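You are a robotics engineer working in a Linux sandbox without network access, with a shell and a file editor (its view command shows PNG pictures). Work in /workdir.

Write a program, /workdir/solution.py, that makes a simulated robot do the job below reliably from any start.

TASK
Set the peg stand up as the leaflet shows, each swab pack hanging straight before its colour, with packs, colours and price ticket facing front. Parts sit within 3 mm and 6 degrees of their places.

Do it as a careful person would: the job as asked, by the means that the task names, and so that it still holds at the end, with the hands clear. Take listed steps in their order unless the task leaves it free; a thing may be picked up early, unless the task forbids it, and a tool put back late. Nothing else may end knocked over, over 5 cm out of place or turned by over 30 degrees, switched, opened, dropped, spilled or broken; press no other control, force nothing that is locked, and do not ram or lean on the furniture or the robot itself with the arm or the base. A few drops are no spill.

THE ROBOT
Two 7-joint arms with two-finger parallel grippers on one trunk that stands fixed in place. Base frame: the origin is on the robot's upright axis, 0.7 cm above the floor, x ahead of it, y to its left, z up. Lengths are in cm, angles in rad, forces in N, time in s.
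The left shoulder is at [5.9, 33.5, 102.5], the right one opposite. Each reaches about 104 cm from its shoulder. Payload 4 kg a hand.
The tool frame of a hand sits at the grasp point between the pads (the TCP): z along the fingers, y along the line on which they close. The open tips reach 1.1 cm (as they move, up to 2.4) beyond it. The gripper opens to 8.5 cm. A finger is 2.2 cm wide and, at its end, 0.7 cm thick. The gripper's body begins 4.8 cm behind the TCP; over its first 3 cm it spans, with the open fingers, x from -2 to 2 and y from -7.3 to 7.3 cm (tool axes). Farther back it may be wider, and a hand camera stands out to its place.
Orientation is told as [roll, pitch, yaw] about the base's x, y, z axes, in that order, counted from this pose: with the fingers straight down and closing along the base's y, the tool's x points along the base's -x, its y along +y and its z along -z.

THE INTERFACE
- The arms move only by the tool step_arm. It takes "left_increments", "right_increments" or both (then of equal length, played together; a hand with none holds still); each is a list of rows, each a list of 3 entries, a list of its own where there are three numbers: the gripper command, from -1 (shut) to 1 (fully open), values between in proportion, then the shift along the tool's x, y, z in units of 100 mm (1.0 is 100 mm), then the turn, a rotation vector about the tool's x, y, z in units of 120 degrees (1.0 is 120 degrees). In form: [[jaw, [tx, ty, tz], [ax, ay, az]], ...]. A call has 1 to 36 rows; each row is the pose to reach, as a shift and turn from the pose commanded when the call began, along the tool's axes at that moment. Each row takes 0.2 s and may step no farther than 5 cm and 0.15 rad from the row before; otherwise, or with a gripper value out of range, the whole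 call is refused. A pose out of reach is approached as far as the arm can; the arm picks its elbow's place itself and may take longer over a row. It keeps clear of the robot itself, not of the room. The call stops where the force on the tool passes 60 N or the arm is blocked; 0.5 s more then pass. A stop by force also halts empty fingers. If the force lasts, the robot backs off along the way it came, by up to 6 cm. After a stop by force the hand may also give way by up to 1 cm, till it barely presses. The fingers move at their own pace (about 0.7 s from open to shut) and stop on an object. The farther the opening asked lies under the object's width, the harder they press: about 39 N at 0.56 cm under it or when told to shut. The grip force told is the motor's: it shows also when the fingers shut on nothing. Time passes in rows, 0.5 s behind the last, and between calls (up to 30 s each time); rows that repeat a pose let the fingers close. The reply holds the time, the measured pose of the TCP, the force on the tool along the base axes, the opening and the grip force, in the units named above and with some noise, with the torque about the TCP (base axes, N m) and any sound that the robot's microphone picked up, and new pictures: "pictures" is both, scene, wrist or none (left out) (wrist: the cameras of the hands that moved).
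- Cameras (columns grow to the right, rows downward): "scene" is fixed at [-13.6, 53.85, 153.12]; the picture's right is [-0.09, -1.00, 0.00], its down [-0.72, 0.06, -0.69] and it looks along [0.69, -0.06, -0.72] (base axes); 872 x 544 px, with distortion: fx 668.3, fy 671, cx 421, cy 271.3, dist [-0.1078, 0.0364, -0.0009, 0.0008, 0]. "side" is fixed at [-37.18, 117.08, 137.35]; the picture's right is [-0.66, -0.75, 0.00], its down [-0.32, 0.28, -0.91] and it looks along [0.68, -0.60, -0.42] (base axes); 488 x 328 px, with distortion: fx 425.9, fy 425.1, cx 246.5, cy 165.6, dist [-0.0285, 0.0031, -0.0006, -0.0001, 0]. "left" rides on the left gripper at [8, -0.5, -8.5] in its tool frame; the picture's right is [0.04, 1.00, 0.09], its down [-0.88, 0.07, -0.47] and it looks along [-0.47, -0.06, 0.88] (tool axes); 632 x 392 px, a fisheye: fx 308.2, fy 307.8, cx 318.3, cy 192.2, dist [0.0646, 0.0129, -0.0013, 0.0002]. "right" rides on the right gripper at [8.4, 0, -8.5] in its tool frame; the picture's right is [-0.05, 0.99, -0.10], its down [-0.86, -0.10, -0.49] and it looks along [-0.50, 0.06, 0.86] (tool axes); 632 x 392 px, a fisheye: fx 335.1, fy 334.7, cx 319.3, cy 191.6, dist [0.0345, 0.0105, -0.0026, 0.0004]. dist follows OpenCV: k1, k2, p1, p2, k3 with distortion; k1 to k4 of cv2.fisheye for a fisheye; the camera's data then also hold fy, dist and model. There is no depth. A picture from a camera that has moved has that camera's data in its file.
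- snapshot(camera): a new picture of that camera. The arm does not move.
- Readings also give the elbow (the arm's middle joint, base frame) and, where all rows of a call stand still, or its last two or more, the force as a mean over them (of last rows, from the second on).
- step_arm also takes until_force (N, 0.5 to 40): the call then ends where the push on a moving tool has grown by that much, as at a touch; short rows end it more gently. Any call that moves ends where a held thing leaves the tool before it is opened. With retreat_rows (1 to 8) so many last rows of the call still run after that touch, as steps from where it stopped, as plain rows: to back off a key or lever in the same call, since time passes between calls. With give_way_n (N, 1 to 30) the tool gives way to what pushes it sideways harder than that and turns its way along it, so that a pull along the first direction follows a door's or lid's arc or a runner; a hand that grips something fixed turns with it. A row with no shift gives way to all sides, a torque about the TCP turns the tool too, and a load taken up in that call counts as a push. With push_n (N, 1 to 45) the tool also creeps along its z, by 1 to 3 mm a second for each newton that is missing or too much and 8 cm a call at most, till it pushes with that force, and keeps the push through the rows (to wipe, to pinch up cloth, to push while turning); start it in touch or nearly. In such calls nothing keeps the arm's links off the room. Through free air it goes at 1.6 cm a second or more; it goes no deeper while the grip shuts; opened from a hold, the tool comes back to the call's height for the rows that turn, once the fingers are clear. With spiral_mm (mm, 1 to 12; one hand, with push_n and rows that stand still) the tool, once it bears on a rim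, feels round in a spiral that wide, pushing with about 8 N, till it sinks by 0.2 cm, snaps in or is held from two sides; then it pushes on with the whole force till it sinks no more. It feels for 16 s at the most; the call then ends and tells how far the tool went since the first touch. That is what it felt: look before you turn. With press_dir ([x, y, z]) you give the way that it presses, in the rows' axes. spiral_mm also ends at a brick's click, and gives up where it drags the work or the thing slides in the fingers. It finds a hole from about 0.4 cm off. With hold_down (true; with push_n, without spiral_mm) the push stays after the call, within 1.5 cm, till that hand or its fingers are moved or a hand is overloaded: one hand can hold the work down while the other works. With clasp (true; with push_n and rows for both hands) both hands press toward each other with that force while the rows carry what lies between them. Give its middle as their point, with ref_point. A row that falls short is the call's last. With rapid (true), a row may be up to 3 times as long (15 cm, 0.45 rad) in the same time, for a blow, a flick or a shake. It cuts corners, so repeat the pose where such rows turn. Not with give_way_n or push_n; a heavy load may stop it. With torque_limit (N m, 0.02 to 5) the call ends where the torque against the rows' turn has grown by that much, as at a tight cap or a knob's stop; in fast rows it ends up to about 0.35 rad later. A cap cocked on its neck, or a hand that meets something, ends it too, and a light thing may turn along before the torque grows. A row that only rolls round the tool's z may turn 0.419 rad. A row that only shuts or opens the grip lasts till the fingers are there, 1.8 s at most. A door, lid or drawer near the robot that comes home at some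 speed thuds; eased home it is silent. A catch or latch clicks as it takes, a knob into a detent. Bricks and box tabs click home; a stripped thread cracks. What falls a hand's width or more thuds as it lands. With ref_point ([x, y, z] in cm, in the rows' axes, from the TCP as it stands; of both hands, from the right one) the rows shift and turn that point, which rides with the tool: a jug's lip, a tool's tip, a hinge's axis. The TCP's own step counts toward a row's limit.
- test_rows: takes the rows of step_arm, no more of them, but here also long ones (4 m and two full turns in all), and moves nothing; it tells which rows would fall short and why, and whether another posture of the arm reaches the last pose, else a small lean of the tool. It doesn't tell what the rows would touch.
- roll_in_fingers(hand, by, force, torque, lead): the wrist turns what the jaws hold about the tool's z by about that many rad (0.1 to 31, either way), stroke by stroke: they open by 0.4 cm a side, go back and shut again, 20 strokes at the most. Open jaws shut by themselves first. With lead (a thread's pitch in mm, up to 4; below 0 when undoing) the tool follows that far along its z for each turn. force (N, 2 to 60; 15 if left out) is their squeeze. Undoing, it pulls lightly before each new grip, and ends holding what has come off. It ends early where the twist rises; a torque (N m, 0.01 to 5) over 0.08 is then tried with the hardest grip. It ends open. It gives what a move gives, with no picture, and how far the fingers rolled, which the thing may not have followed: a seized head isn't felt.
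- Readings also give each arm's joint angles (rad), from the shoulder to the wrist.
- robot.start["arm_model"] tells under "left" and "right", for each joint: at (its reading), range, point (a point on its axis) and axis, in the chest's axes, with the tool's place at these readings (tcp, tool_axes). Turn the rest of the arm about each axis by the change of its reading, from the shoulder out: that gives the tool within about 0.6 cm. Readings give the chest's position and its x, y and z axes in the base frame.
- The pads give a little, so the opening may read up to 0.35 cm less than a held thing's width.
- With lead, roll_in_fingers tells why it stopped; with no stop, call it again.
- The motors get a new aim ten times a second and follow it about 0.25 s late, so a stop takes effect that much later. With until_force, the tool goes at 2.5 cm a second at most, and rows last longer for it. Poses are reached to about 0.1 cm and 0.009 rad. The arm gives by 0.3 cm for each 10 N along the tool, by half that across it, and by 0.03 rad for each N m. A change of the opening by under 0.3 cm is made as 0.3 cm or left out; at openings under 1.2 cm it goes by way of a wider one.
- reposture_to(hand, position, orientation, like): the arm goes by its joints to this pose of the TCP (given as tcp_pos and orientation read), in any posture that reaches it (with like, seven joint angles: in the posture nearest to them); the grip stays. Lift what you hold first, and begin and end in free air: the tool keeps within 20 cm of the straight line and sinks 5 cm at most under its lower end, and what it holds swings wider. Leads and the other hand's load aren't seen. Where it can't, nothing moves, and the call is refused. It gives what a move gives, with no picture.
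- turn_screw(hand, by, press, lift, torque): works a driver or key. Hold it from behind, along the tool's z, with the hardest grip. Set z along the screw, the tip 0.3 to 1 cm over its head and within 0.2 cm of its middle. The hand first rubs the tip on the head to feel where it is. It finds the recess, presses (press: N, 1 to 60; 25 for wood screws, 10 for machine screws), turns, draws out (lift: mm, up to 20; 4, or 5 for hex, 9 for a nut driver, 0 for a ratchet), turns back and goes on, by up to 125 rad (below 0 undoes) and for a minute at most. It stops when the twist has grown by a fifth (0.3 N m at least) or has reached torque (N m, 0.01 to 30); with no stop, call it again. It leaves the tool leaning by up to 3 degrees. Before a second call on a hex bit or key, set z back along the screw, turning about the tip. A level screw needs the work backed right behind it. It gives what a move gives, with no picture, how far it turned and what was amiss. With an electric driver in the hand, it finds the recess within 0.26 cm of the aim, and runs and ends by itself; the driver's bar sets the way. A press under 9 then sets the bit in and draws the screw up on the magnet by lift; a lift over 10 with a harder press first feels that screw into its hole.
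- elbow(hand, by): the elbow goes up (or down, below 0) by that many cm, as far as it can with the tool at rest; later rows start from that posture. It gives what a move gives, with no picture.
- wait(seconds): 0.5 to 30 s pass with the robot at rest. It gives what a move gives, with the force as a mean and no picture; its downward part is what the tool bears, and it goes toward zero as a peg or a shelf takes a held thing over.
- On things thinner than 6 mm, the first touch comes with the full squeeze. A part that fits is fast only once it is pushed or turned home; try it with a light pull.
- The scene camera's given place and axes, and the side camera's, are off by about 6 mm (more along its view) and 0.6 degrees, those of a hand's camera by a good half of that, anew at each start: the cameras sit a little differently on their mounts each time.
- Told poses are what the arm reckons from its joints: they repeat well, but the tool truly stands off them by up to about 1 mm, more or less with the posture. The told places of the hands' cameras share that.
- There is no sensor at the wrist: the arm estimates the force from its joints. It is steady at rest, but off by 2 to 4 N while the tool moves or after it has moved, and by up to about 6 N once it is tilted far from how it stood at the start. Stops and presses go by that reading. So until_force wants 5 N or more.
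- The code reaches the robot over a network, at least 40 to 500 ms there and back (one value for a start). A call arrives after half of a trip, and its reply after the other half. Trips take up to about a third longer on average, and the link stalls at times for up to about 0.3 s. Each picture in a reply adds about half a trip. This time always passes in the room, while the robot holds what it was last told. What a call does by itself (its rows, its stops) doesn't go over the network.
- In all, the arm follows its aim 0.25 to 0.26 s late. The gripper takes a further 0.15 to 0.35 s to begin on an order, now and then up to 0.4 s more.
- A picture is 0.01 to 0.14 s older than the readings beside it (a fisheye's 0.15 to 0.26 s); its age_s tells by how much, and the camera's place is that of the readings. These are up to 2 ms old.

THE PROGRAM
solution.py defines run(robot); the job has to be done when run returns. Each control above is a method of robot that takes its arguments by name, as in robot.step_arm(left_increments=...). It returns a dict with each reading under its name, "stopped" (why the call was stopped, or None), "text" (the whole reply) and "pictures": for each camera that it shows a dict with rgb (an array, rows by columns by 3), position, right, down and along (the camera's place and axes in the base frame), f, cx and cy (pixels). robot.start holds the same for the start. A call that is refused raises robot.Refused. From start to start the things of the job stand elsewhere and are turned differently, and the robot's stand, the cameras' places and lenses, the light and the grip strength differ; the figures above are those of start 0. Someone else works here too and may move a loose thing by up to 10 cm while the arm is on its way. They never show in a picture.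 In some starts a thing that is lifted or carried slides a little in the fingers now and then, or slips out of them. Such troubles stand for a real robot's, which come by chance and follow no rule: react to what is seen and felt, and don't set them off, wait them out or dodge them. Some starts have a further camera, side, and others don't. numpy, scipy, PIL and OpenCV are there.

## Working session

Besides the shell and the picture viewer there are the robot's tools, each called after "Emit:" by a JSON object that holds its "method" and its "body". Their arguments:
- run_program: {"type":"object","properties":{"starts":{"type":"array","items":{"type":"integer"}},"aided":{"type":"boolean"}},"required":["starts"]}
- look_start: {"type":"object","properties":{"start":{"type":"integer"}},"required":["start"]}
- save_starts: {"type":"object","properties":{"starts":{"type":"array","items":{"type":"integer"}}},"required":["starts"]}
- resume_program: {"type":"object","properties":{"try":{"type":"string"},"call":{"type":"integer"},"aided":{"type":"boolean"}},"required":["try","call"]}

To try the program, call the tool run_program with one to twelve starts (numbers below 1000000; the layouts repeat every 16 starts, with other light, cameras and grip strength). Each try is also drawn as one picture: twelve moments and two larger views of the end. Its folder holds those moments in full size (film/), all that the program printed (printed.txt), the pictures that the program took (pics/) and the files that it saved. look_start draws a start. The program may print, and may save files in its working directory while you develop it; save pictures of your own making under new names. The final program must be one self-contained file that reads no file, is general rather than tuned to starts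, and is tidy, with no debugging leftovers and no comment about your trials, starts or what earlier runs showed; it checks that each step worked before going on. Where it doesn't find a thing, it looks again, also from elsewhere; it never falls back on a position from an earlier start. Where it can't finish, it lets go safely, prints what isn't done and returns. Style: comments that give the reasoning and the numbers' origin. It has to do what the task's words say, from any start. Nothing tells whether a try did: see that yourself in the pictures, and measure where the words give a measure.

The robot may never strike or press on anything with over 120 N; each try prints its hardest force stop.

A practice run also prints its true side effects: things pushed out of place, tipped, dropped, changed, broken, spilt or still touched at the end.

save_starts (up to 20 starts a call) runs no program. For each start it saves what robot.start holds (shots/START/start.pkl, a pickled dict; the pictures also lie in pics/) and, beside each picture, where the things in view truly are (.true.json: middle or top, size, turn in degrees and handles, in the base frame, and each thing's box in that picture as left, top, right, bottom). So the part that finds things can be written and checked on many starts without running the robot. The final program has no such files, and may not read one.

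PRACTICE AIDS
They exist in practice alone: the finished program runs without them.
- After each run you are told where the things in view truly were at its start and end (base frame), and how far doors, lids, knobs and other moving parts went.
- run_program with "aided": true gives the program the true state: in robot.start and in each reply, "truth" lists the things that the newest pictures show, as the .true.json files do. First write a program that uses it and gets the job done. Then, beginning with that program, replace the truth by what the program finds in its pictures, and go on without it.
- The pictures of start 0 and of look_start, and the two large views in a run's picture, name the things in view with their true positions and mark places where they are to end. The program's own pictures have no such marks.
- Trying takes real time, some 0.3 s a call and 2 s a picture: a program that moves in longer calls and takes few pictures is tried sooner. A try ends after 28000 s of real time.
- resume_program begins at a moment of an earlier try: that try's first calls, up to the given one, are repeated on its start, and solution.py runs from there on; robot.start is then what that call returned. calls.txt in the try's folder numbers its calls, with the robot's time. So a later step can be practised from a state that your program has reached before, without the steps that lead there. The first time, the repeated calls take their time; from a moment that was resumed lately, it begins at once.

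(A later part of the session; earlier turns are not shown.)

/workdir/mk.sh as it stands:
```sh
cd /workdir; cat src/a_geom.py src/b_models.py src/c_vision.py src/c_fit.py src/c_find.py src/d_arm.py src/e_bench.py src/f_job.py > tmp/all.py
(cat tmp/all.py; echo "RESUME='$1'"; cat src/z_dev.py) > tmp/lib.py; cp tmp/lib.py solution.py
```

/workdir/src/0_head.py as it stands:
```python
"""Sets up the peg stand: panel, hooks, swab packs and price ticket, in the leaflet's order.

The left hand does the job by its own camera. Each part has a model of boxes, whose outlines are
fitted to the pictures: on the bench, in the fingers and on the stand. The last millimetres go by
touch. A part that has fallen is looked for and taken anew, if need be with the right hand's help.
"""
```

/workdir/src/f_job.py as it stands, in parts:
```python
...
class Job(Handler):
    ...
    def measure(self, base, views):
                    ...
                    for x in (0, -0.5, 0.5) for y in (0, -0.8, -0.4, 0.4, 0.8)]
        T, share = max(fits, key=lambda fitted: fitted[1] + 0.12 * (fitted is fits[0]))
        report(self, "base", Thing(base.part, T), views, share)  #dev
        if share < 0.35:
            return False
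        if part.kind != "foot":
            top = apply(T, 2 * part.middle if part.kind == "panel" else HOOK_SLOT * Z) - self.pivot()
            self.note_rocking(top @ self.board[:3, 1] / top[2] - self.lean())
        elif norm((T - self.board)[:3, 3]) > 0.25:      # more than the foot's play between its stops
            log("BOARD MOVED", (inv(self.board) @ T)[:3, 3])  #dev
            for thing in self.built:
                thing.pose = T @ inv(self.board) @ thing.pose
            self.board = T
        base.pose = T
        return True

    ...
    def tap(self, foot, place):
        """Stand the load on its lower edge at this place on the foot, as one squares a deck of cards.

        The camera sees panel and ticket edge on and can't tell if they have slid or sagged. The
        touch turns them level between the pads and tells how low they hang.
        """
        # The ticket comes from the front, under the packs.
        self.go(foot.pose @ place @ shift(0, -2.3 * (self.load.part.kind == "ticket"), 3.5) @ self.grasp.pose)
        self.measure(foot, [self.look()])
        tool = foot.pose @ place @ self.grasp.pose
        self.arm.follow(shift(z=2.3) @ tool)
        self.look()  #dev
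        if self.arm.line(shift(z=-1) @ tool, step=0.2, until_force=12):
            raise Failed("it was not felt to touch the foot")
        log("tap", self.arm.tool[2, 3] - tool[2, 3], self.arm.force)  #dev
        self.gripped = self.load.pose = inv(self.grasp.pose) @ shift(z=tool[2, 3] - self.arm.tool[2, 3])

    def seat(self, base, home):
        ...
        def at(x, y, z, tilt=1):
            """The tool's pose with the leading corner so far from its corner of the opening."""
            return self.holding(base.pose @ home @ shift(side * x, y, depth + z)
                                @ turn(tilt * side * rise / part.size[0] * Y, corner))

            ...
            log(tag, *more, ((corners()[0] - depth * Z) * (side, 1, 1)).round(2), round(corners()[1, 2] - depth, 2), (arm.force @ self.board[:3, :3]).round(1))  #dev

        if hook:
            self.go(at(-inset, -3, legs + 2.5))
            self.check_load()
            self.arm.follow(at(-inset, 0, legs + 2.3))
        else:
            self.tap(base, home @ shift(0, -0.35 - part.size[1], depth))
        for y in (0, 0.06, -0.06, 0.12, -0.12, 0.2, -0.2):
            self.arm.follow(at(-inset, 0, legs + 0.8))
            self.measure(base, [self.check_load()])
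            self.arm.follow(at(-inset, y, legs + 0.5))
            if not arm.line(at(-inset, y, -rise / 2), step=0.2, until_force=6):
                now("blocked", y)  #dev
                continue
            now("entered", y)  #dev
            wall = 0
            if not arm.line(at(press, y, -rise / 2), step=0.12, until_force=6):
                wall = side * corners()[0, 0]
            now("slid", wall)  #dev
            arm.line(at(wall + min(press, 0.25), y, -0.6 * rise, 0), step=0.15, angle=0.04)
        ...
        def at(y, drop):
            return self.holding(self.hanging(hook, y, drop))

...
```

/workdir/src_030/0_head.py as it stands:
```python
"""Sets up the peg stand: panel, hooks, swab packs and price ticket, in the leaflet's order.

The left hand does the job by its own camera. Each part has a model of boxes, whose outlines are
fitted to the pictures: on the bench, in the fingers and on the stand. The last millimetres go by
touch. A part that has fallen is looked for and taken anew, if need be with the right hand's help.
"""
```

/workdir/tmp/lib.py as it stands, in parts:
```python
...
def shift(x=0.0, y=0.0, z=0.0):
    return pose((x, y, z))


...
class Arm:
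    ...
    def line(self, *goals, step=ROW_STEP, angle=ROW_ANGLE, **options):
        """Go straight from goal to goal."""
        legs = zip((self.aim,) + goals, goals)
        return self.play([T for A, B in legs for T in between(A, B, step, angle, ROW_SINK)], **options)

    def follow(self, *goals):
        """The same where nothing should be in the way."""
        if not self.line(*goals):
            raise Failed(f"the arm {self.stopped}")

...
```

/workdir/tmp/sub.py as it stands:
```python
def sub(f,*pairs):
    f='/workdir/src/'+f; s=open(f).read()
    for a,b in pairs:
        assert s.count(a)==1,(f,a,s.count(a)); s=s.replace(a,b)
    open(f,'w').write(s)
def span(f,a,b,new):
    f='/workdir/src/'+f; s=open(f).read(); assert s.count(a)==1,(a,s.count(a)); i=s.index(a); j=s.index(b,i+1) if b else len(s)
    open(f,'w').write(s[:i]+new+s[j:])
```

View /workdir/tmp/a.jpg

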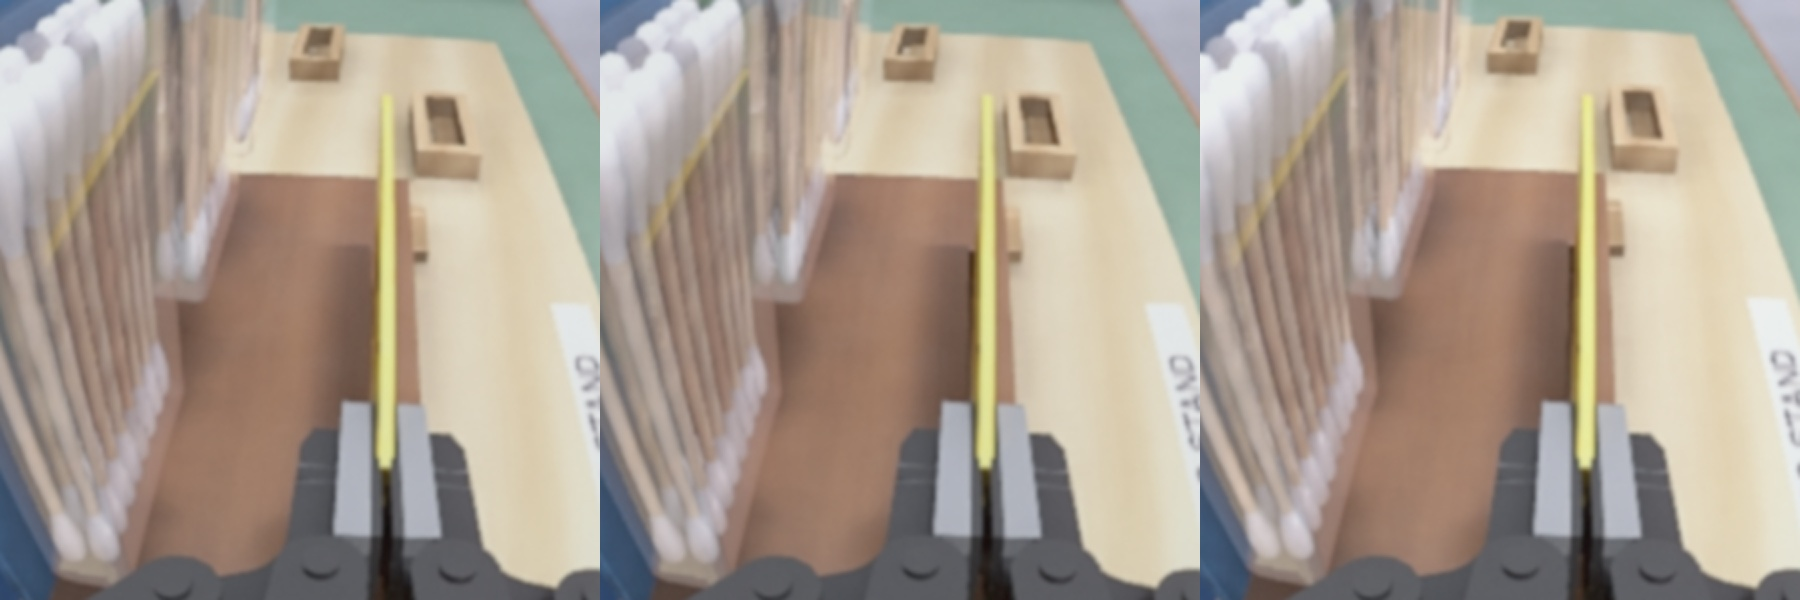

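```bash
cd /workdir/tmp && python - <<'E'
from sub import *
sub('../src/f_job.py',
("""        for y in (0, 0.06, -0.06, 0.12, -0.12, 0.2, -0.2):
            self.arm.follow(at(-inset, 0, legs + 0.8))
""","""        for y in (0, 0.06, -0.06, 0.12, -0.12, 0.2, -0.2):
            if y and not hook:              # it may have slid lengthwise and met the slot's end
                inset = 0.9 * rise
            self.arm.follow(at(-inset, 0, legs + 0.8))
"""),
("self.arm.line(shift(z=-1) @ tool, step=0.2, until_force=12)","self.arm.line(shift(z=-1.5) @ tool, step=0.2, until_force=12)"),
("[:3, 3]) > 0.25:      # more","[:3, 3]) > 0.4:       # more"))
E
cd .. && sh mk.sh flip && rm -rf src_033 && cp -r src src_033
```

```text
(no output)
```

Emit:
{"method": "run_program", "body": {"starts": [311], "aided": true}}

```text
start 311: the program ran to its end; ended at 895 s after 440 calls; force stops 0; side effects: none; picture: runs/034_start311/film.png
truly, at the start (base frame, cm): back panel middle [36.6, 71.6, 81.4], turned 136.0 degrees; peg hook middle [16.3, 59.8, 73.4], turned -179.0 degrees; blue swab pack middle [55.5, 30.3, 77.7], turned -44.0 degrees; peg hook middle [32.4, 48.6, 74.1], turned -53.0 degrees; green swab pack middle [68.4, 27.9, 77.7], turned -44.0 degrees; peg hook middle [23.2, 77.8, 72.4], turned -111.0 degrees; orange swab pack middle [65.4, 40.7, 77.7], turned -44.0 degrees; price ticket middle [31.6, 66.4, 74.2], turned 136.0 degrees; stand foot middle [47.7, 48.5, 73.5], turned -44.0 degrees; peg stand board middle [47.7, 48.5, 73.1], turned -44.0 degrees
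truly, at the end (base frame, cm): back panel middle [49.9, 50.8, 82.0], turned -43.0 degrees; peg hook middle [52.8, 44.7, 89.5], turned -43.0 degrees; blue swab pack middle [43.1, 52.8, 84.2], turned -43.0 degrees; peg hook middle [48.3, 49.0, 89.5], turned -43.0 degrees; green swab pack middle [47.8, 48.5, 84.2], turned -43.0 degrees; peg hook middle [43.7, 53.3, 89.5], turned -43.0 degrees; orange swab pack middle [52.4, 44.3, 84.2], turned -43.0 degrees; price ticket middle [44.5, 45.0, 75.4], turned -43.0 degrees; stand foot middle [47.7, 48.4, 73.5], turned -43.0 degrees; peg stand board middle [47.6, 48.4, 73.1], turned -43.0 degrees; peg stand leaflet middle [81.4, 58.4, 84.7], turned -43.0 degrees
hook: it is no longer where it was seen
ticket: it stood the wrong way round
The peg stand is set up.
```

```bash
cd /workdir && python tmp/fin.py '034*'; sh mk.sh
```

```text
034_start311  ba(-1,-1,1;y0 t0) ho(1,-2,-1;y0 t3) ho(0,-1,-1;y0 t3) ho(-1,-1,-1;y0 t3) bl(0,-2,-1;y0 t5) gr(0,-1,-1;y0 t5) or(-1,0,-1;y0 t5) pr(0,-1,0;y0 t0) 
       pa:T0.0e ho:! ho:e ho:e ho:e pa: bl:tt gr:tt or:tt ti:T-0.1e! ti:T-0.1e pa: bl: gr: or:
```

Emit:
{"method": "run_program", "body": {"starts": [400,401,402,403,404,405,406,407,408,409,410,411], "aided": true}}

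```text
start 400: the program ran to its end; ended at 669 s after 342 calls; force stops 0; side effects: none; picture: runs/035_start400/film.png
truly, at the start (base frame, cm): back panel middle [43.6, 68.6, 81.6], turned 131.0 degrees; peg hook middle [32.4, 43.4, 74.1], turned -29.0 degrees; blue swab pack middle [59.1, 24.1, 77.7], turned -49.0 degrees; peg hook middle [30.5, 68.1, 74.1], turned 130.0 degrees; green swab pack middle [72.3, 20.5, 77.7], turned -49.0 degrees; peg hook middle [51.3, 26.4, 74.1], turned 63.0 degrees; orange swab pack middle [70.3, 34.0, 77.7], turned -49.0 degrees; price ticket middle [38.0, 63.7, 74.1], turned 131.0 degrees; stand foot middle [52.8, 43.7, 73.5], turned -49.0 degrees; peg stand board middle [52.8, 43.7, 73.0], turned -49.0 degrees
truly, at the end (base frame, cm): back panel middle [55.4, 46.0, 82.2], turned -49.0 degrees; peg hook middle [53.5, 44.4, 90.0], turned -49.0 degrees; blue swab pack middle [48.6, 48.7, 84.5], turned -48.0 degrees; peg hook middle [57.8, 39.4, 90.0], turned -49.0 degrees; green swab pack middle [53.0, 43.9, 84.5], turned -49.0 degrees; peg hook middle [49.1, 49.3, 90.0], turned -49.0 degrees; orange swab pack middle [57.2, 38.9, 84.5], turned -48.0 degrees; price ticket middle [49.3, 40.6, 75.3], turned -49.0 degrees; stand foot middle [52.8, 43.7, 73.5], turned -49.0 degrees; peg stand board middle [52.8, 43.7, 73.0], turned -49.0 degrees
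The peg stand is set up.

start 401: the program ran to its end; ended at 856 s after 456 calls; force stops 0; side effects: none; picture: runs/035_start401/film.png
truly, at the start (base frame, cm): back panel middle [39.8, 78.0, 82.1], turned 133.0 degrees; peg hook middle [37.6, 53.8, 74.7], turned -165.0 degrees; blue swab pack middle [58.3, 34.7, 78.3], turned -48.0 degrees; peg hook middle [24.1, 74.8, 74.7], turned 154.0 degrees; green swab pack middle [71.2, 31.2, 78.3], turned -48.0 degrees; peg hook middle [31.6, 57.4, 74.7], turned -35.0 degrees; orange swab pack middle [69.2, 44.4, 78.3], turned -48.0 degrees; price ticket middle [37.2, 73.2, 74.8], turned 132.0 degrees; stand foot middle [51.9, 53.8, 74.1], turned -48.0 degrees; peg stand board middle [51.9, 53.8, 73.7], turned -48.0 degrees
truly, at the end (base frame, cm): back panel middle [54.4, 56.0, 82.7], turned -48.0 degrees; peg hook middle [48.3, 59.1, 90.4], turned -48.0 degrees; blue swab pack middle [47.8, 58.7, 85.0], turned -48.0 degrees; peg hook middle [56.9, 49.5, 90.4], turned -48.0 degrees; green swab pack middle [52.1, 53.9, 85.0], turned -48.0 degrees; peg hook middle [52.6, 54.3, 90.4], turned -48.0 degrees; orange swab pack middle [56.5, 49.2, 85.0], turned -47.0 degrees; price ticket middle [48.4, 50.7, 76.0], turned -48.0 degrees; stand foot middle [51.9, 53.7, 74.1], turned -48.0 degrees; peg stand board middle [51.9, 53.8, 73.7], turned -48.0 degrees; peg stand leaflet middle [86.1, 63.4, 85.3], turned -56.0 degrees
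panel: the arm stopped in row 17 (left hand): the held thing left the tool; the commanded pose is now the measured one
hook: the arm stopped in row 12 (left hand): the held thing left the tool; the commanded pose is now the measured one
The peg stand is set up.

start 402: the program ran to its end; ended at 640 s after 338 calls; force stops 0; side effects: none; picture: runs/035_start402/film.png
truly, at the start (base frame, cm): back panel middle [38.3, 74.0, 81.3], turned 136.0 degrees; peg hook middle [28.3, 52.4, 73.9], turned 47.0 degrees; blue swab pack middle [56.7, 32.0, 77.5], turned -44.0 degrees; peg hook middle [26.8, 62.3, 74.7], turned -44.0 degrees; green swab pack middle [69.8, 29.4, 77.5], turned -44.0 degrees; peg hook middle [31.4, 46.3, 72.2], turned -15.0 degrees; orange swab pack middle [66.9, 42.4, 77.5], turned -44.0 degrees; price ticket middle [33.2, 68.8, 74.0], turned 136.0 degrees
truly, at the end (base frame, cm): back panel middle [51.5, 52.9, 81.9], turned -44.0 degrees; peg hook middle [54.4, 46.7, 89.5], turned -44.0 degrees; blue swab pack middle [44.8, 55.0, 84.1], turned -44.0 degrees; peg hook middle [49.8, 51.1, 89.5], turned -44.0 degrees; green swab pack middle [49.3, 50.6, 84.1], turned -44.0 degrees; peg hook middle [45.3, 55.5, 89.5], turned -44.0 degrees; orange swab pack middle [53.9, 46.2, 84.1], turned -44.0 degrees; price ticket middle [45.9, 47.2, 75.2], turned -44.0 degrees; stand foot middle [49.2, 50.5, 73.3], turned -44.0 degrees; peg stand board middle [49.2, 50.5, 72.9], turned -44.0 degrees; peg stand leaflet middle [80.6, 57.6, 84.5], turned -39.0 degrees
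The peg stand is set up.

start 403: the program ran to its end; ended at 709 s after 349 calls; force stops 0; side effects: none; picture: runs/035_start403/film.png
truly, at the start (base frame, cm): back panel middle [46.5, 70.4, 80.8], turned 129.0 degrees; peg hook middle [23.4, 73.1, 72.8], turned -164.0 degrees; blue swab pack middle [59.7, 28.1, 77.1], turned -51.0 degrees; peg hook middle [64.6, 50.0, 73.7], turned 19.0 degrees; green swab pack middle [72.0, 24.3, 77.1], turned -51.0 degrees; peg hook middle [44.7, 35.2, 73.7], turned -23.0 degrees; orange swab pack middle [70.6, 37.0, 77.1], turned -51.0 degrees; price ticket middle [41.0, 66.0, 73.8], turned 129.0 degrees; stand foot middle [54.4, 46.7, 73.1], turned -51.0 degrees; peg stand board middle [54.4, 46.7, 72.7], turned -51.0 degrees
truly, at the end (base frame, cm): back panel middle [56.9, 48.7, 81.3], turned -51.0 degrees; peg hook middle [51.1, 52.0, 88.7], turned -51.0 degrees; blue swab pack middle [50.6, 51.6, 83.5], turned -51.0 degrees; peg hook middle [55.0, 47.3, 88.7], turned -51.0 degrees; green swab pack middle [54.5, 46.8, 83.5], turned -50.0 degrees; peg hook middle [58.9, 42.5, 88.7], turned -51.0 degrees; orange swab pack middle [58.4, 42.0, 83.5], turned -51.0 degrees; price ticket middle [50.9, 43.8, 74.9], turned -51.0 degrees; stand foot middle [54.4, 46.7, 73.1], turned -51.0 degrees; peg stand board middle [54.4, 46.7, 72.7], turned -51.0 degrees
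The peg stand is set up.

start 404: the program ran to its end; ended at 710 s after 336 calls; force stops 0; side effects: none; picture: runs/035_start404/film.png
truly, at the start (base frame, cm): back panel middle [42.0, 76.1, 83.0], turned 131.0 degrees; peg hook middle [25.6, 78.2, 75.4], turned 159.0 degrees; blue swab pack middle [57.6, 31.3, 79.1], turned -48.0 degrees; peg hook middle [25.5, 60.7, 75.4], turned 1.0 degrees; green swab pack middle [70.8, 27.6, 79.1], turned -49.0 degrees; peg hook middle [36.4, 57.1, 75.4], turned -66.0 degrees; orange swab pack middle [68.9, 41.2, 79.1], turned -49.0 degrees; price ticket middle [36.4, 71.2, 75.5], turned 131.0 degrees; stand foot middle [51.3, 51.1, 74.8], turned -49.0 degrees; peg stand board middle [51.3, 51.1, 74.4], turned -49.0 degrees
truly, at the end (base frame, cm): back panel middle [53.9, 53.3, 83.6], turned -49.0 degrees; peg hook middle [56.3, 46.7, 91.5], turned -49.0 degrees; blue swab pack middle [47.1, 56.1, 86.0], turned -49.0 degrees; peg hook middle [52.0, 51.6, 91.5], turned -49.0 degrees; green swab pack middle [51.5, 51.1, 86.0], turned -49.0 degrees; peg hook middle [47.7, 56.6, 91.5], turned -49.0 degrees; orange swab pack middle [55.7, 46.1, 86.0], turned -49.0 degrees; price ticket middle [47.8, 47.9, 76.7], turned -49.0 degrees; stand foot middle [51.3, 51.1, 74.8], turned -49.0 degrees; peg stand board middle [51.3, 51.1, 74.4], turned -49.0 degrees
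The peg stand is set up.

start 405: the program ran to its end; ended at 745 s after 381 calls; force stops 0; side effects: none; picture: runs/035_start405/film.png
truly, at the start (base frame, cm): back panel middle [48.0, 71.9, 82.3], turned 129.0 degrees; peg hook middle [32.4, 72.9, 74.6], turned 24.0 degrees; blue swab pack middle [61.2, 29.7, 78.7], turned -51.0 degrees; peg hook middle [31.1, 51.8, 73.5], turned -73.0 degrees; green swab pack middle [73.5, 25.8, 78.7], turned -51.0 degrees; peg hook middle [63.4, 56.0, 75.2], turned -148.0 degrees; orange swab pack middle [72.1, 38.5, 78.7], turned -51.0 degrees; price ticket middle [42.6, 67.5, 75.3], turned 129.0 degrees; stand foot middle [55.9, 48.2, 74.7], turned -51.0 degrees; peg stand board middle [55.9, 48.2, 74.2], turned -51.0 degrees
truly, at the end (base frame, cm): back panel middle [58.5, 50.2, 82.9], turned -50.0 degrees; peg hook middle [60.5, 44.0, 90.2], turned -50.0 degrees; blue swab pack middle [52.3, 53.1, 85.1], turned -51.0 degrees; peg hook middle [52.7, 53.5, 90.2], turned -50.0 degrees; green swab pack middle [56.1, 48.2, 85.1], turned -51.0 degrees; peg hook middle [56.7, 48.7, 90.2], turned -50.0 degrees; orange swab pack middle [60.0, 43.5, 85.1], turned -50.0 degrees; price ticket middle [52.5, 45.4, 76.4], turned -51.0 degrees; stand foot middle [56.0, 48.2, 74.7], turned -50.0 degrees; peg stand board middle [56.0, 48.2, 74.2], turned -51.0 degrees; peg stand leaflet middle [91.4, 57.5, 85.9], turned -53.0 degrees
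hook: it is no longer where it was seen
The peg stand is set up.

start 406: the program ran to its end; ended at 1014 s after 505 calls; force stops 0; side effects: none; picture: runs/035_start406/film.png
truly, at the start (base frame, cm): back panel middle [48.8, 72.9, 82.0], turned 129.0 degrees; peg hook middle [34.7, 81.5, 73.0], turned -70.0 degrees; blue swab pack middle [62.3, 29.7, 78.3], turned -51.0 degrees; peg hook middle [26.6, 69.2, 74.7], turned -112.0 degrees; green swab pack middle [74.8, 25.7, 78.3], turned -51.0 degrees; peg hook middle [39.4, 43.7, 73.0], turned -67.0 degrees; orange swab pack middle [73.4, 38.8, 78.3], turned -51.0 degrees; price ticket middle [43.2, 68.4, 74.8], turned 129.0 degrees; stand foot middle [56.9, 48.7, 74.2], turned -51.0 degrees; peg stand board middle [56.9, 48.7, 73.7], turned -51.0 degrees
truly, at the end (base frame, cm): back panel middle [59.4, 50.8, 82.6], turned -51.0 degrees; peg hook middle [53.6, 54.1, 90.1], turned -51.0 degrees; blue swab pack middle [53.1, 53.6, 84.8], turned -52.0 degrees; peg hook middle [57.5, 49.2, 90.1], turned -51.0 degrees; green swab pack middle [57.0, 48.8, 84.8], turned -51.0 degrees; peg hook middle [61.6, 44.3, 90.1], turned -51.0 degrees; orange swab pack middle [61.0, 43.8, 84.8], turned -51.0 degrees; price ticket middle [53.3, 45.8, 76.0], turned -51.0 degrees; stand foot middle [56.9, 48.7, 74.2], turned -51.0 degrees; peg stand board middle [56.9, 48.7, 73.7], turned -51.0 degrees
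ticket: the arm stopped in row 36 (left hand): the held thing left the tool; the commanded pose is now the measured one
ticket: the arm stopped in row 13 (left hand): the held thing left the tool; the commanded pose is now the measured one
ticket: the arm stopped in row 5 (left hand): the held thing left the tool; the commanded pose is now the measured one
ticket: the arm stopped in row 29 (left hand): the held thing left the tool; the commanded pose is now the measured one
The peg stand is set up.

start 407: the program ran to its end; ended at 939 s after 450 calls; force stops 0; side effects: none; picture: runs/035_start407/film.png
truly, at the start (base frame, cm): back panel middle [36.6, 71.6, 81.4], turned 136.0 degrees; peg hook middle [16.3, 59.8, 73.4], turned -179.0 degrees; blue swab pack middle [55.5, 30.3, 77.7], turned -44.0 degrees; peg hook middle [32.4, 48.6, 74.1], turned -53.0 degrees; green swab pack middle [68.4, 27.9, 77.7], turned -44.0 degrees; peg hook middle [23.2, 77.8, 72.4], turned -111.0 degrees; orange swab pack middle [65.4, 40.7, 77.7], turned -44.0 degrees; price ticket middle [31.6, 66.4, 74.2], turned 136.0 degrees; stand foot middle [47.7, 48.5, 73.5], turned -44.0 degrees; peg stand board middle [47.7, 48.5, 73.1], turned -44.0 degrees; peg stand leaflet middle [81.4, 58.4, 84.7], turned -43.0 degrees
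truly, at the end (base frame, cm): back panel middle [50.0, 50.9, 82.0], turned -43.0 degrees; peg hook middle [48.3, 49.1, 89.5], turned -43.0 degrees; blue swab pack middle [43.2, 52.9, 84.2], turned -43.0 degrees; peg hook middle [52.9, 44.8, 89.5], turned -43.0 degrees; green swab pack middle [47.8, 48.6, 84.2], turned -43.0 degrees; peg hook middle [43.7, 53.4, 89.5], turned -43.0 degrees; orange swab pack middle [52.5, 44.3, 84.2], turned -43.0 degrees; price ticket middle [44.6, 45.1, 75.4], turned -44.0 degrees; stand foot middle [47.7, 48.5, 73.5], turned -43.0 degrees; peg stand board middle [47.7, 48.5, 73.1], turned -44.0 degrees; peg stand leaflet middle [81.4, 58.4, 84.7], turned -43.0 degrees
hook: the arm stopped in row 10 (left hand): the held thing left the tool; the commanded pose is now the measured one
hook: the arm stopped in row 21 (left hand): the held thing left the tool; the commanded pose is now the measured one
green pack: the arm stopped in row 14 (left hand): the held thing left the tool; the commanded pose is now the measured one
green pack: the arm stopped in row 5 (left hand): the held thing left the tool; the commanded pose is now the measured one
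The peg stand is set up.

start 408: the program ran to its end; ended at 618 s after 338 calls; force stops 0; side effects: none; picture: runs/035_start408/film.png
truly, at the start (base frame, cm): back panel middle [34.4, 68.0, 80.7], turned 142.0 degrees; peg hook middle [21.4, 56.1, 73.7], turned 14.0 degrees; blue swab pack middle [56.3, 29.9, 77.1], turned -41.0 degrees; peg hook middle [37.8, 35.7, 72.8], turned -114.0 degrees; green swab pack middle [68.9, 28.0, 77.1], turned -42.0 degrees; peg hook middle [33.0, 47.5, 73.7], turned 18.0 degrees; orange swab pack middle [65.5, 40.4, 77.1], turned -41.0 degrees; price ticket middle [32.2, 65.4, 73.7], turned 139.0 degrees; stand foot middle [48.1, 47.3, 73.1], turned -41.0 degrees; peg stand board middle [48.1, 47.3, 72.7], turned -41.0 degrees; peg stand leaflet middle [80.8, 54.2, 84.3], turned -40.0 degrees
truly, at the end (base frame, cm): back panel middle [50.2, 49.7, 81.3], turned -41.0 degrees; peg hook middle [53.2, 43.9, 88.6], turned -41.0 degrees; blue swab pack middle [43.5, 51.5, 83.5], turned -41.0 degrees; peg hook middle [44.0, 52.1, 88.6], turned -41.0 degrees; green swab pack middle [48.3, 47.5, 83.5], turned -42.0 degrees; peg hook middle [48.7, 47.9, 88.6], turned -41.0 degrees; orange swab pack middle [52.8, 43.5, 83.5], turned -41.0 degrees; price ticket middle [45.1, 44.0, 74.9], turned -41.0 degrees; stand foot middle [48.1, 47.3, 73.1], turned -41.0 degrees; peg stand board middle [48.1, 47.3, 72.7], turned -41.0 degrees; peg stand leaflet middle [80.8, 54.2, 84.3], turned -40.0 degrees
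The peg stand is set up.

start 409: the program ran to its end; ended at 735 s after 385 calls; force stops 0; side effects: none; picture: runs/035_start409/film.png
truly, at the start (base frame, cm): back panel middle [33.9, 75.8, 82.8], turned 140.0 degrees; peg hook middle [14.9, 67.8, 75.5], turned -129.0 degrees; blue swab pack middle [55.1, 35.9, 79.0], turned -40.0 degrees; peg hook middle [42.5, 39.3, 75.5], turned -118.0 degrees; green swab pack middle [68.1, 34.3, 79.0], turned -40.0 degrees; peg hook middle [34.5, 47.2, 75.5], turned 37.0 degrees; orange swab pack middle [64.3, 46.8, 79.0], turned -40.0 degrees; price ticket middle [29.3, 70.4, 75.6], turned 140.0 degrees
truly, at the end (base frame, cm): back panel middle [48.4, 55.9, 83.3], turned -40.0 degrees; peg hook middle [42.1, 58.1, 90.9], turned -40.0 degrees; blue swab pack middle [41.6, 57.5, 85.6], turned -40.0 degrees; peg hook middle [46.9, 54.0, 90.9], turned -40.0 degrees; green swab pack middle [46.4, 53.4, 85.6], turned -40.0 degrees; peg hook middle [51.6, 50.0, 90.9], turned -40.0 degrees; orange swab pack middle [51.1, 49.4, 85.6], turned -39.0 degrees; price ticket middle [43.3, 49.9, 76.8], turned -40.0 degrees; stand foot middle [46.3, 53.4, 74.9], turned -40.0 degrees; peg stand board middle [46.3, 53.5, 74.5], turned -40.0 degrees
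hook: it is no longer where it was seen
The peg stand is set up.

start 410: the program ran to its end; ended at 655 s after 337 calls; force stops 0; side effects: none; picture: runs/035_start410/film.png
truly, at the start (base frame, cm): back panel middle [30.3, 75.2, 82.7], turned 141.0 degrees; peg hook middle [8.5, 70.7, 74.6], turned -50.0 degrees; blue swab pack middle [52.3, 36.2, 79.0], turned -39.0 degrees; peg hook middle [15.4, 59.3, 75.5], turned 16.0 degrees; green swab pack middle [65.2, 34.9, 79.0], turned -39.0 degrees; peg hook middle [43.5, 38.0, 75.5], turned -138.0 degrees; orange swab pack middle [61.1, 47.2, 79.0], turned -38.0 degrees; price ticket middle [25.9, 69.7, 75.6], turned 141.0 degrees; stand foot middle [43.1, 53.4, 74.9], turned -39.0 degrees; peg stand board middle [43.1, 53.4, 74.5], turned -39.0 degrees; battery cover middle [26.1, 75.0, 55.8], turned -39.0 degrees
truly, at the end (base frame, cm): back panel middle [45.2, 56.0, 83.2], turned -39.0 degrees; peg hook middle [38.8, 58.0, 90.7], turned -39.0 degrees; blue swab pack middle [38.4, 57.5, 85.5], turned -39.0 degrees; peg hook middle [48.5, 50.2, 90.7], turned -39.0 degrees; green swab pack middle [43.2, 53.5, 85.5], turned -39.0 degrees; peg hook middle [43.6, 54.1, 90.7], turned -39.0 degrees; orange swab pack middle [48.2, 49.7, 85.5], turned -39.0 degrees; price ticket middle [40.3, 49.9, 76.7], turned -39.0 degrees; stand foot middle [43.1, 53.4, 74.9], turned -39.0 degrees; peg stand board middle [43.1, 53.4, 74.5], turned -39.0 degrees; peg stand leaflet middle [75.7, 69.6, 86.1], turned -23.0 degrees
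The peg stand is set up.

start 411: the program ran to its end; ended at 706 s after 360 calls; force stops 0; side effects: none; picture: runs/035_start411/film.png
truly, at the start (base frame, cm): back panel middle [32.0, 75.0, 83.2], turned 130.0 degrees; peg hook middle [24.6, 55.2, 75.7], turned 2.0 degrees; blue swab pack middle [52.0, 32.6, 79.4], turned -46.0 degrees; peg hook middle [22.9, 72.4, 75.7], turned -138.0 degrees; green swab pack middle [65.1, 29.4, 79.4], turned -46.0 degrees; peg hook middle [33.3, 46.2, 75.7], turned -91.0 degrees; orange swab pack middle [62.7, 42.8, 79.4], turned -46.0 degrees; price ticket middle [29.4, 70.9, 75.8], turned 134.0 degrees
truly, at the end (base frame, cm): back panel middle [47.4, 54.1, 83.8], turned -46.0 degrees; peg hook middle [50.0, 47.7, 91.6], turned -46.0 degrees; blue swab pack middle [40.5, 56.5, 86.1], turned -47.0 degrees; peg hook middle [41.1, 57.0, 91.6], turned -46.0 degrees; green swab pack middle [45.0, 51.8, 86.1], turned -46.0 degrees; peg hook middle [45.5, 52.4, 91.6], turned -46.0 degrees; orange swab pack middle [49.4, 47.1, 86.1], turned -46.0 degrees; price ticket middle [41.5, 48.5, 77.0], turned -46.0 degrees; stand foot middle [44.9, 51.7, 75.1], turned -46.0 degrees; peg stand board middle [44.9, 51.7, 74.7], turned -46.0 degrees; peg stand leaflet middle [80.4, 57.0, 86.2], turned -58.0 degrees
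hook: it is no longer where it was seen
The peg stand is set up.
```

```bash
cd /workdir && cd tmp && python fin.py '035*' 2>&1 | tail -40; cd .. ; grep -l "leant\|BOARD MOVED" runs/035*/dbg.txt; wc -l src/*.py; cat final.sh
```

```text
035_start400  ba(0,0,0;y0 t0) ho(-1,-1,-2;y0 t3) ho(-1,0,-2;y0 t3) ho(0,-1,-2;y0 t3) bl(0,-1,-2;y1 t5) gr(0,0,-2;y0 t5) or(0,-1,-2;y1 t5) pr(0,1,-2;y0 t4) 
       pa:T-0.1e ho:e ho:e ho:e pa: bl:tt gr:tt or:tt ti:T0.1e pa: bl: gr: or:
035_start401  ba(0,0,0;y0 t0) ho(0,-1,0;y0 t3) ho(0,-1,0;y0 t3) ho(0,-1,0;y0 t3) bl(0,0,-1;y0 t5) gr(0,0,-1;y0 t5) or(0,2,-1;y1 t5) pr(-1,1,0;y0 t0) 
       pa:! pa:T-0.1e ho:! ho:RRRbe ho:e ho:e pa: bl:tt gr:tt or:tt ti:T1.1e pa: bl: gr: or:
035_start402  ba(0,-1,1;y1 t0) ho(1,-1,-1;y1 t3) ho(0,-1,-1;y1 t3) ho(0,0,-1;y1 t3) bl(1,-1,-1;y1 t5) gr(0,-1,-1;y1 t5) or(0,0,-1;y1 t5) pr(0,0,0;y1 t0) 
       pa:T0.1e ho:e ho:e ho:e pa: bl:tt gr:tt or:tt ti:T-0.0e pa: bl: gr: or:
035_start403  ba(0,-1,0;y0 t0) ho(0,-1,-1;y0 t3) ho(-1,-1,-1;y0 t3) ho(-1,-1,-1;y0 t3) bl(0,-1,-1;y0 t5) gr(0,-1,-1;y1 t5) or(0,-1,-1;y0 t5) pr(0,-1,-1;y0 t0) 
       pa:T-0.1e ho:e ho:e ho:e pa: bl:tt gr:tt or:ttA or: ti:T0.1e pa: bl: gr: or:
035_start404  ba(1,-1,0;y0 t0) ho(1,-1,-1;y0 t3) ho(1,-1,-1;y0 t3) ho(0,-1,-1;y0 t3) bl(1,-1,-1;y0 t5) gr(1,-1,-1;y0 t5) or(1,-2,-1;y0 t5) pr(1,1,-1;y0 t4) 
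       pa:T-0.2e ho:e ho:e ho:e pa: bl:tt gr:tt or:tt ti:T-0.0e pa: bl: gr: or:
035_start405  ba(0,-1,0;y1 t0) ho(0,-1,-2;y1 t3) ho(1,-1,-2;y1 t3) ho(-1,-1,-2;y1 t3) bl(0,0,-1;y0 t5) gr(1,-1,-1;y0 t5) or(0,-1,-1;y1 t5) pr(0,0,-2;y0 t0) 
       pa:T-0.1be ho:e ho:e ho:! ho:Re pa: bl:tt gr:tt or:tt ti:T-0.1e pa: bl: gr: or:
035_start406  ba(-1,-1,0;y0 t0) ho(0,-1,-1;y0 t3) ho(0,-2,-1;y0 t3) ho(1,-1,-1;y0 t3) bl(1,-1,-2;y-1 t5) gr(0,-1,-2;y0 t5) or(1,-1,-2;y0 t5) pr(0,0,-1;y0 t0) 
       pa:T-0.1e ho:e ho:RRbe ho:e pa: bl:tt gr:tt or:tt ti:! ti:! ti:! ti:! ti:T0.0e pa: bl: gr: or:
035_start407  ba(0,0,1;y1 t0) ho(1,-2,-1;y1 t3) ho(0,-1,-1;y1 t3) ho(0,-1,-1;y1 t3) bl(0,-1,-1;y1 t5) gr(0,-1,-1;y1 t5) or(0,0,-1;y1 t5) pr(1,0,0;y0 t0) 
       pa:T0.0e ho:e ho:! ho:! ho:e ho:e pa: bl:tt gr:! gr:! gr:tt or:tt ti:T0.0e pa: ho: bl: gr: or:
035_start408  ba(0,-1,0;y1 t0) ho(-1,-1,-1;y1 t3) ho(1,-1,-1;y1 t3) ho(-1,-1,-1;y1 t3) bl(-1,-1,-1;y1 t5) gr(0,1,-1;y0 t5) or(-1,0,-1;y1 t5) pr(-1,0,-1;y1 t0) 
       pa:T-0.1e ho:e ho:e ho:e pa: bl:tt gr:tt or:tt ti:T0.0e pa: bl: gr: or:
035_start409  ba(0,-1,0;y0 t0) ho(0,-1,0;y0 t3) ho(1,-1,0;y0 t3) ho(0,-1,0;y0 t3) bl(1,-1,0;y0 t5) gr(1,-2,0;y0 t5) or(0,-2,0;y1 t5) pr(0,0,0;y0 t0) 
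       pa:T-0.0e ho:e ho:R! ho:e ho:e pa: bl:tt gr:tt or:tt ti:T1.3eA ti:T1.1e pa: bl: gr: or:
035_start410  ba(0,0,0;y0 t0) ho(0,-1,-1;y0 t3) ho(0,-1,-1;y0 t3) ho(0,0,-1;y0 t3) bl(0,0,0;y0 t5) gr(0,-1,0;y0 t5) or(1,1,0;y0 t5) pr(0,1,-1;y0 t0) 
       pa:T-0.1e ho:e ho:e ho:e pa: bl:tt gr:tt or:tt ti:T-0.0e pa: bl: gr: or:
035_start411  ba(0,0,0;y0 t0) ho(0,-1,-1;y0 t3) ho(-1,-1,-1;y0 t3) ho(-1,0,-1;y0 t3) bl(0,-1,-1;y-1 t5) gr(0,-1,-1;y0 t5) or(-1,-1,-1;y0 t5) pr(0,1,-1;y0 t4) 
       pa:T0.0e ho:e ho:e ho:! ho:e pa: bl:tt gr:tt or:tt ti:T0.0e pa: bl: gr: or:
     6 src/0_head.py
   158 src/a_geom.py
   111 src/b_models.py
    94 src/c_find.py
    67 src/c_fit.py
   147 src/c_vision.py
   166 src/d_arm.py
   346 src/e_bench.py
   905 src/f_job.py
    46 src/x1.py
    31 src/x2.py
    18 src/x3.py
    43 src/x_base.py
    83 src/z_dev.py
  2221 total
cd /workdir; sh mk.sh; (cat src/0_head.py; grep -v '#dev$' tmp/all.py) > solution.py; python3 -c "import ast;ast.parse(open('/workdir/solution.py').read())"; wc solution.py
```

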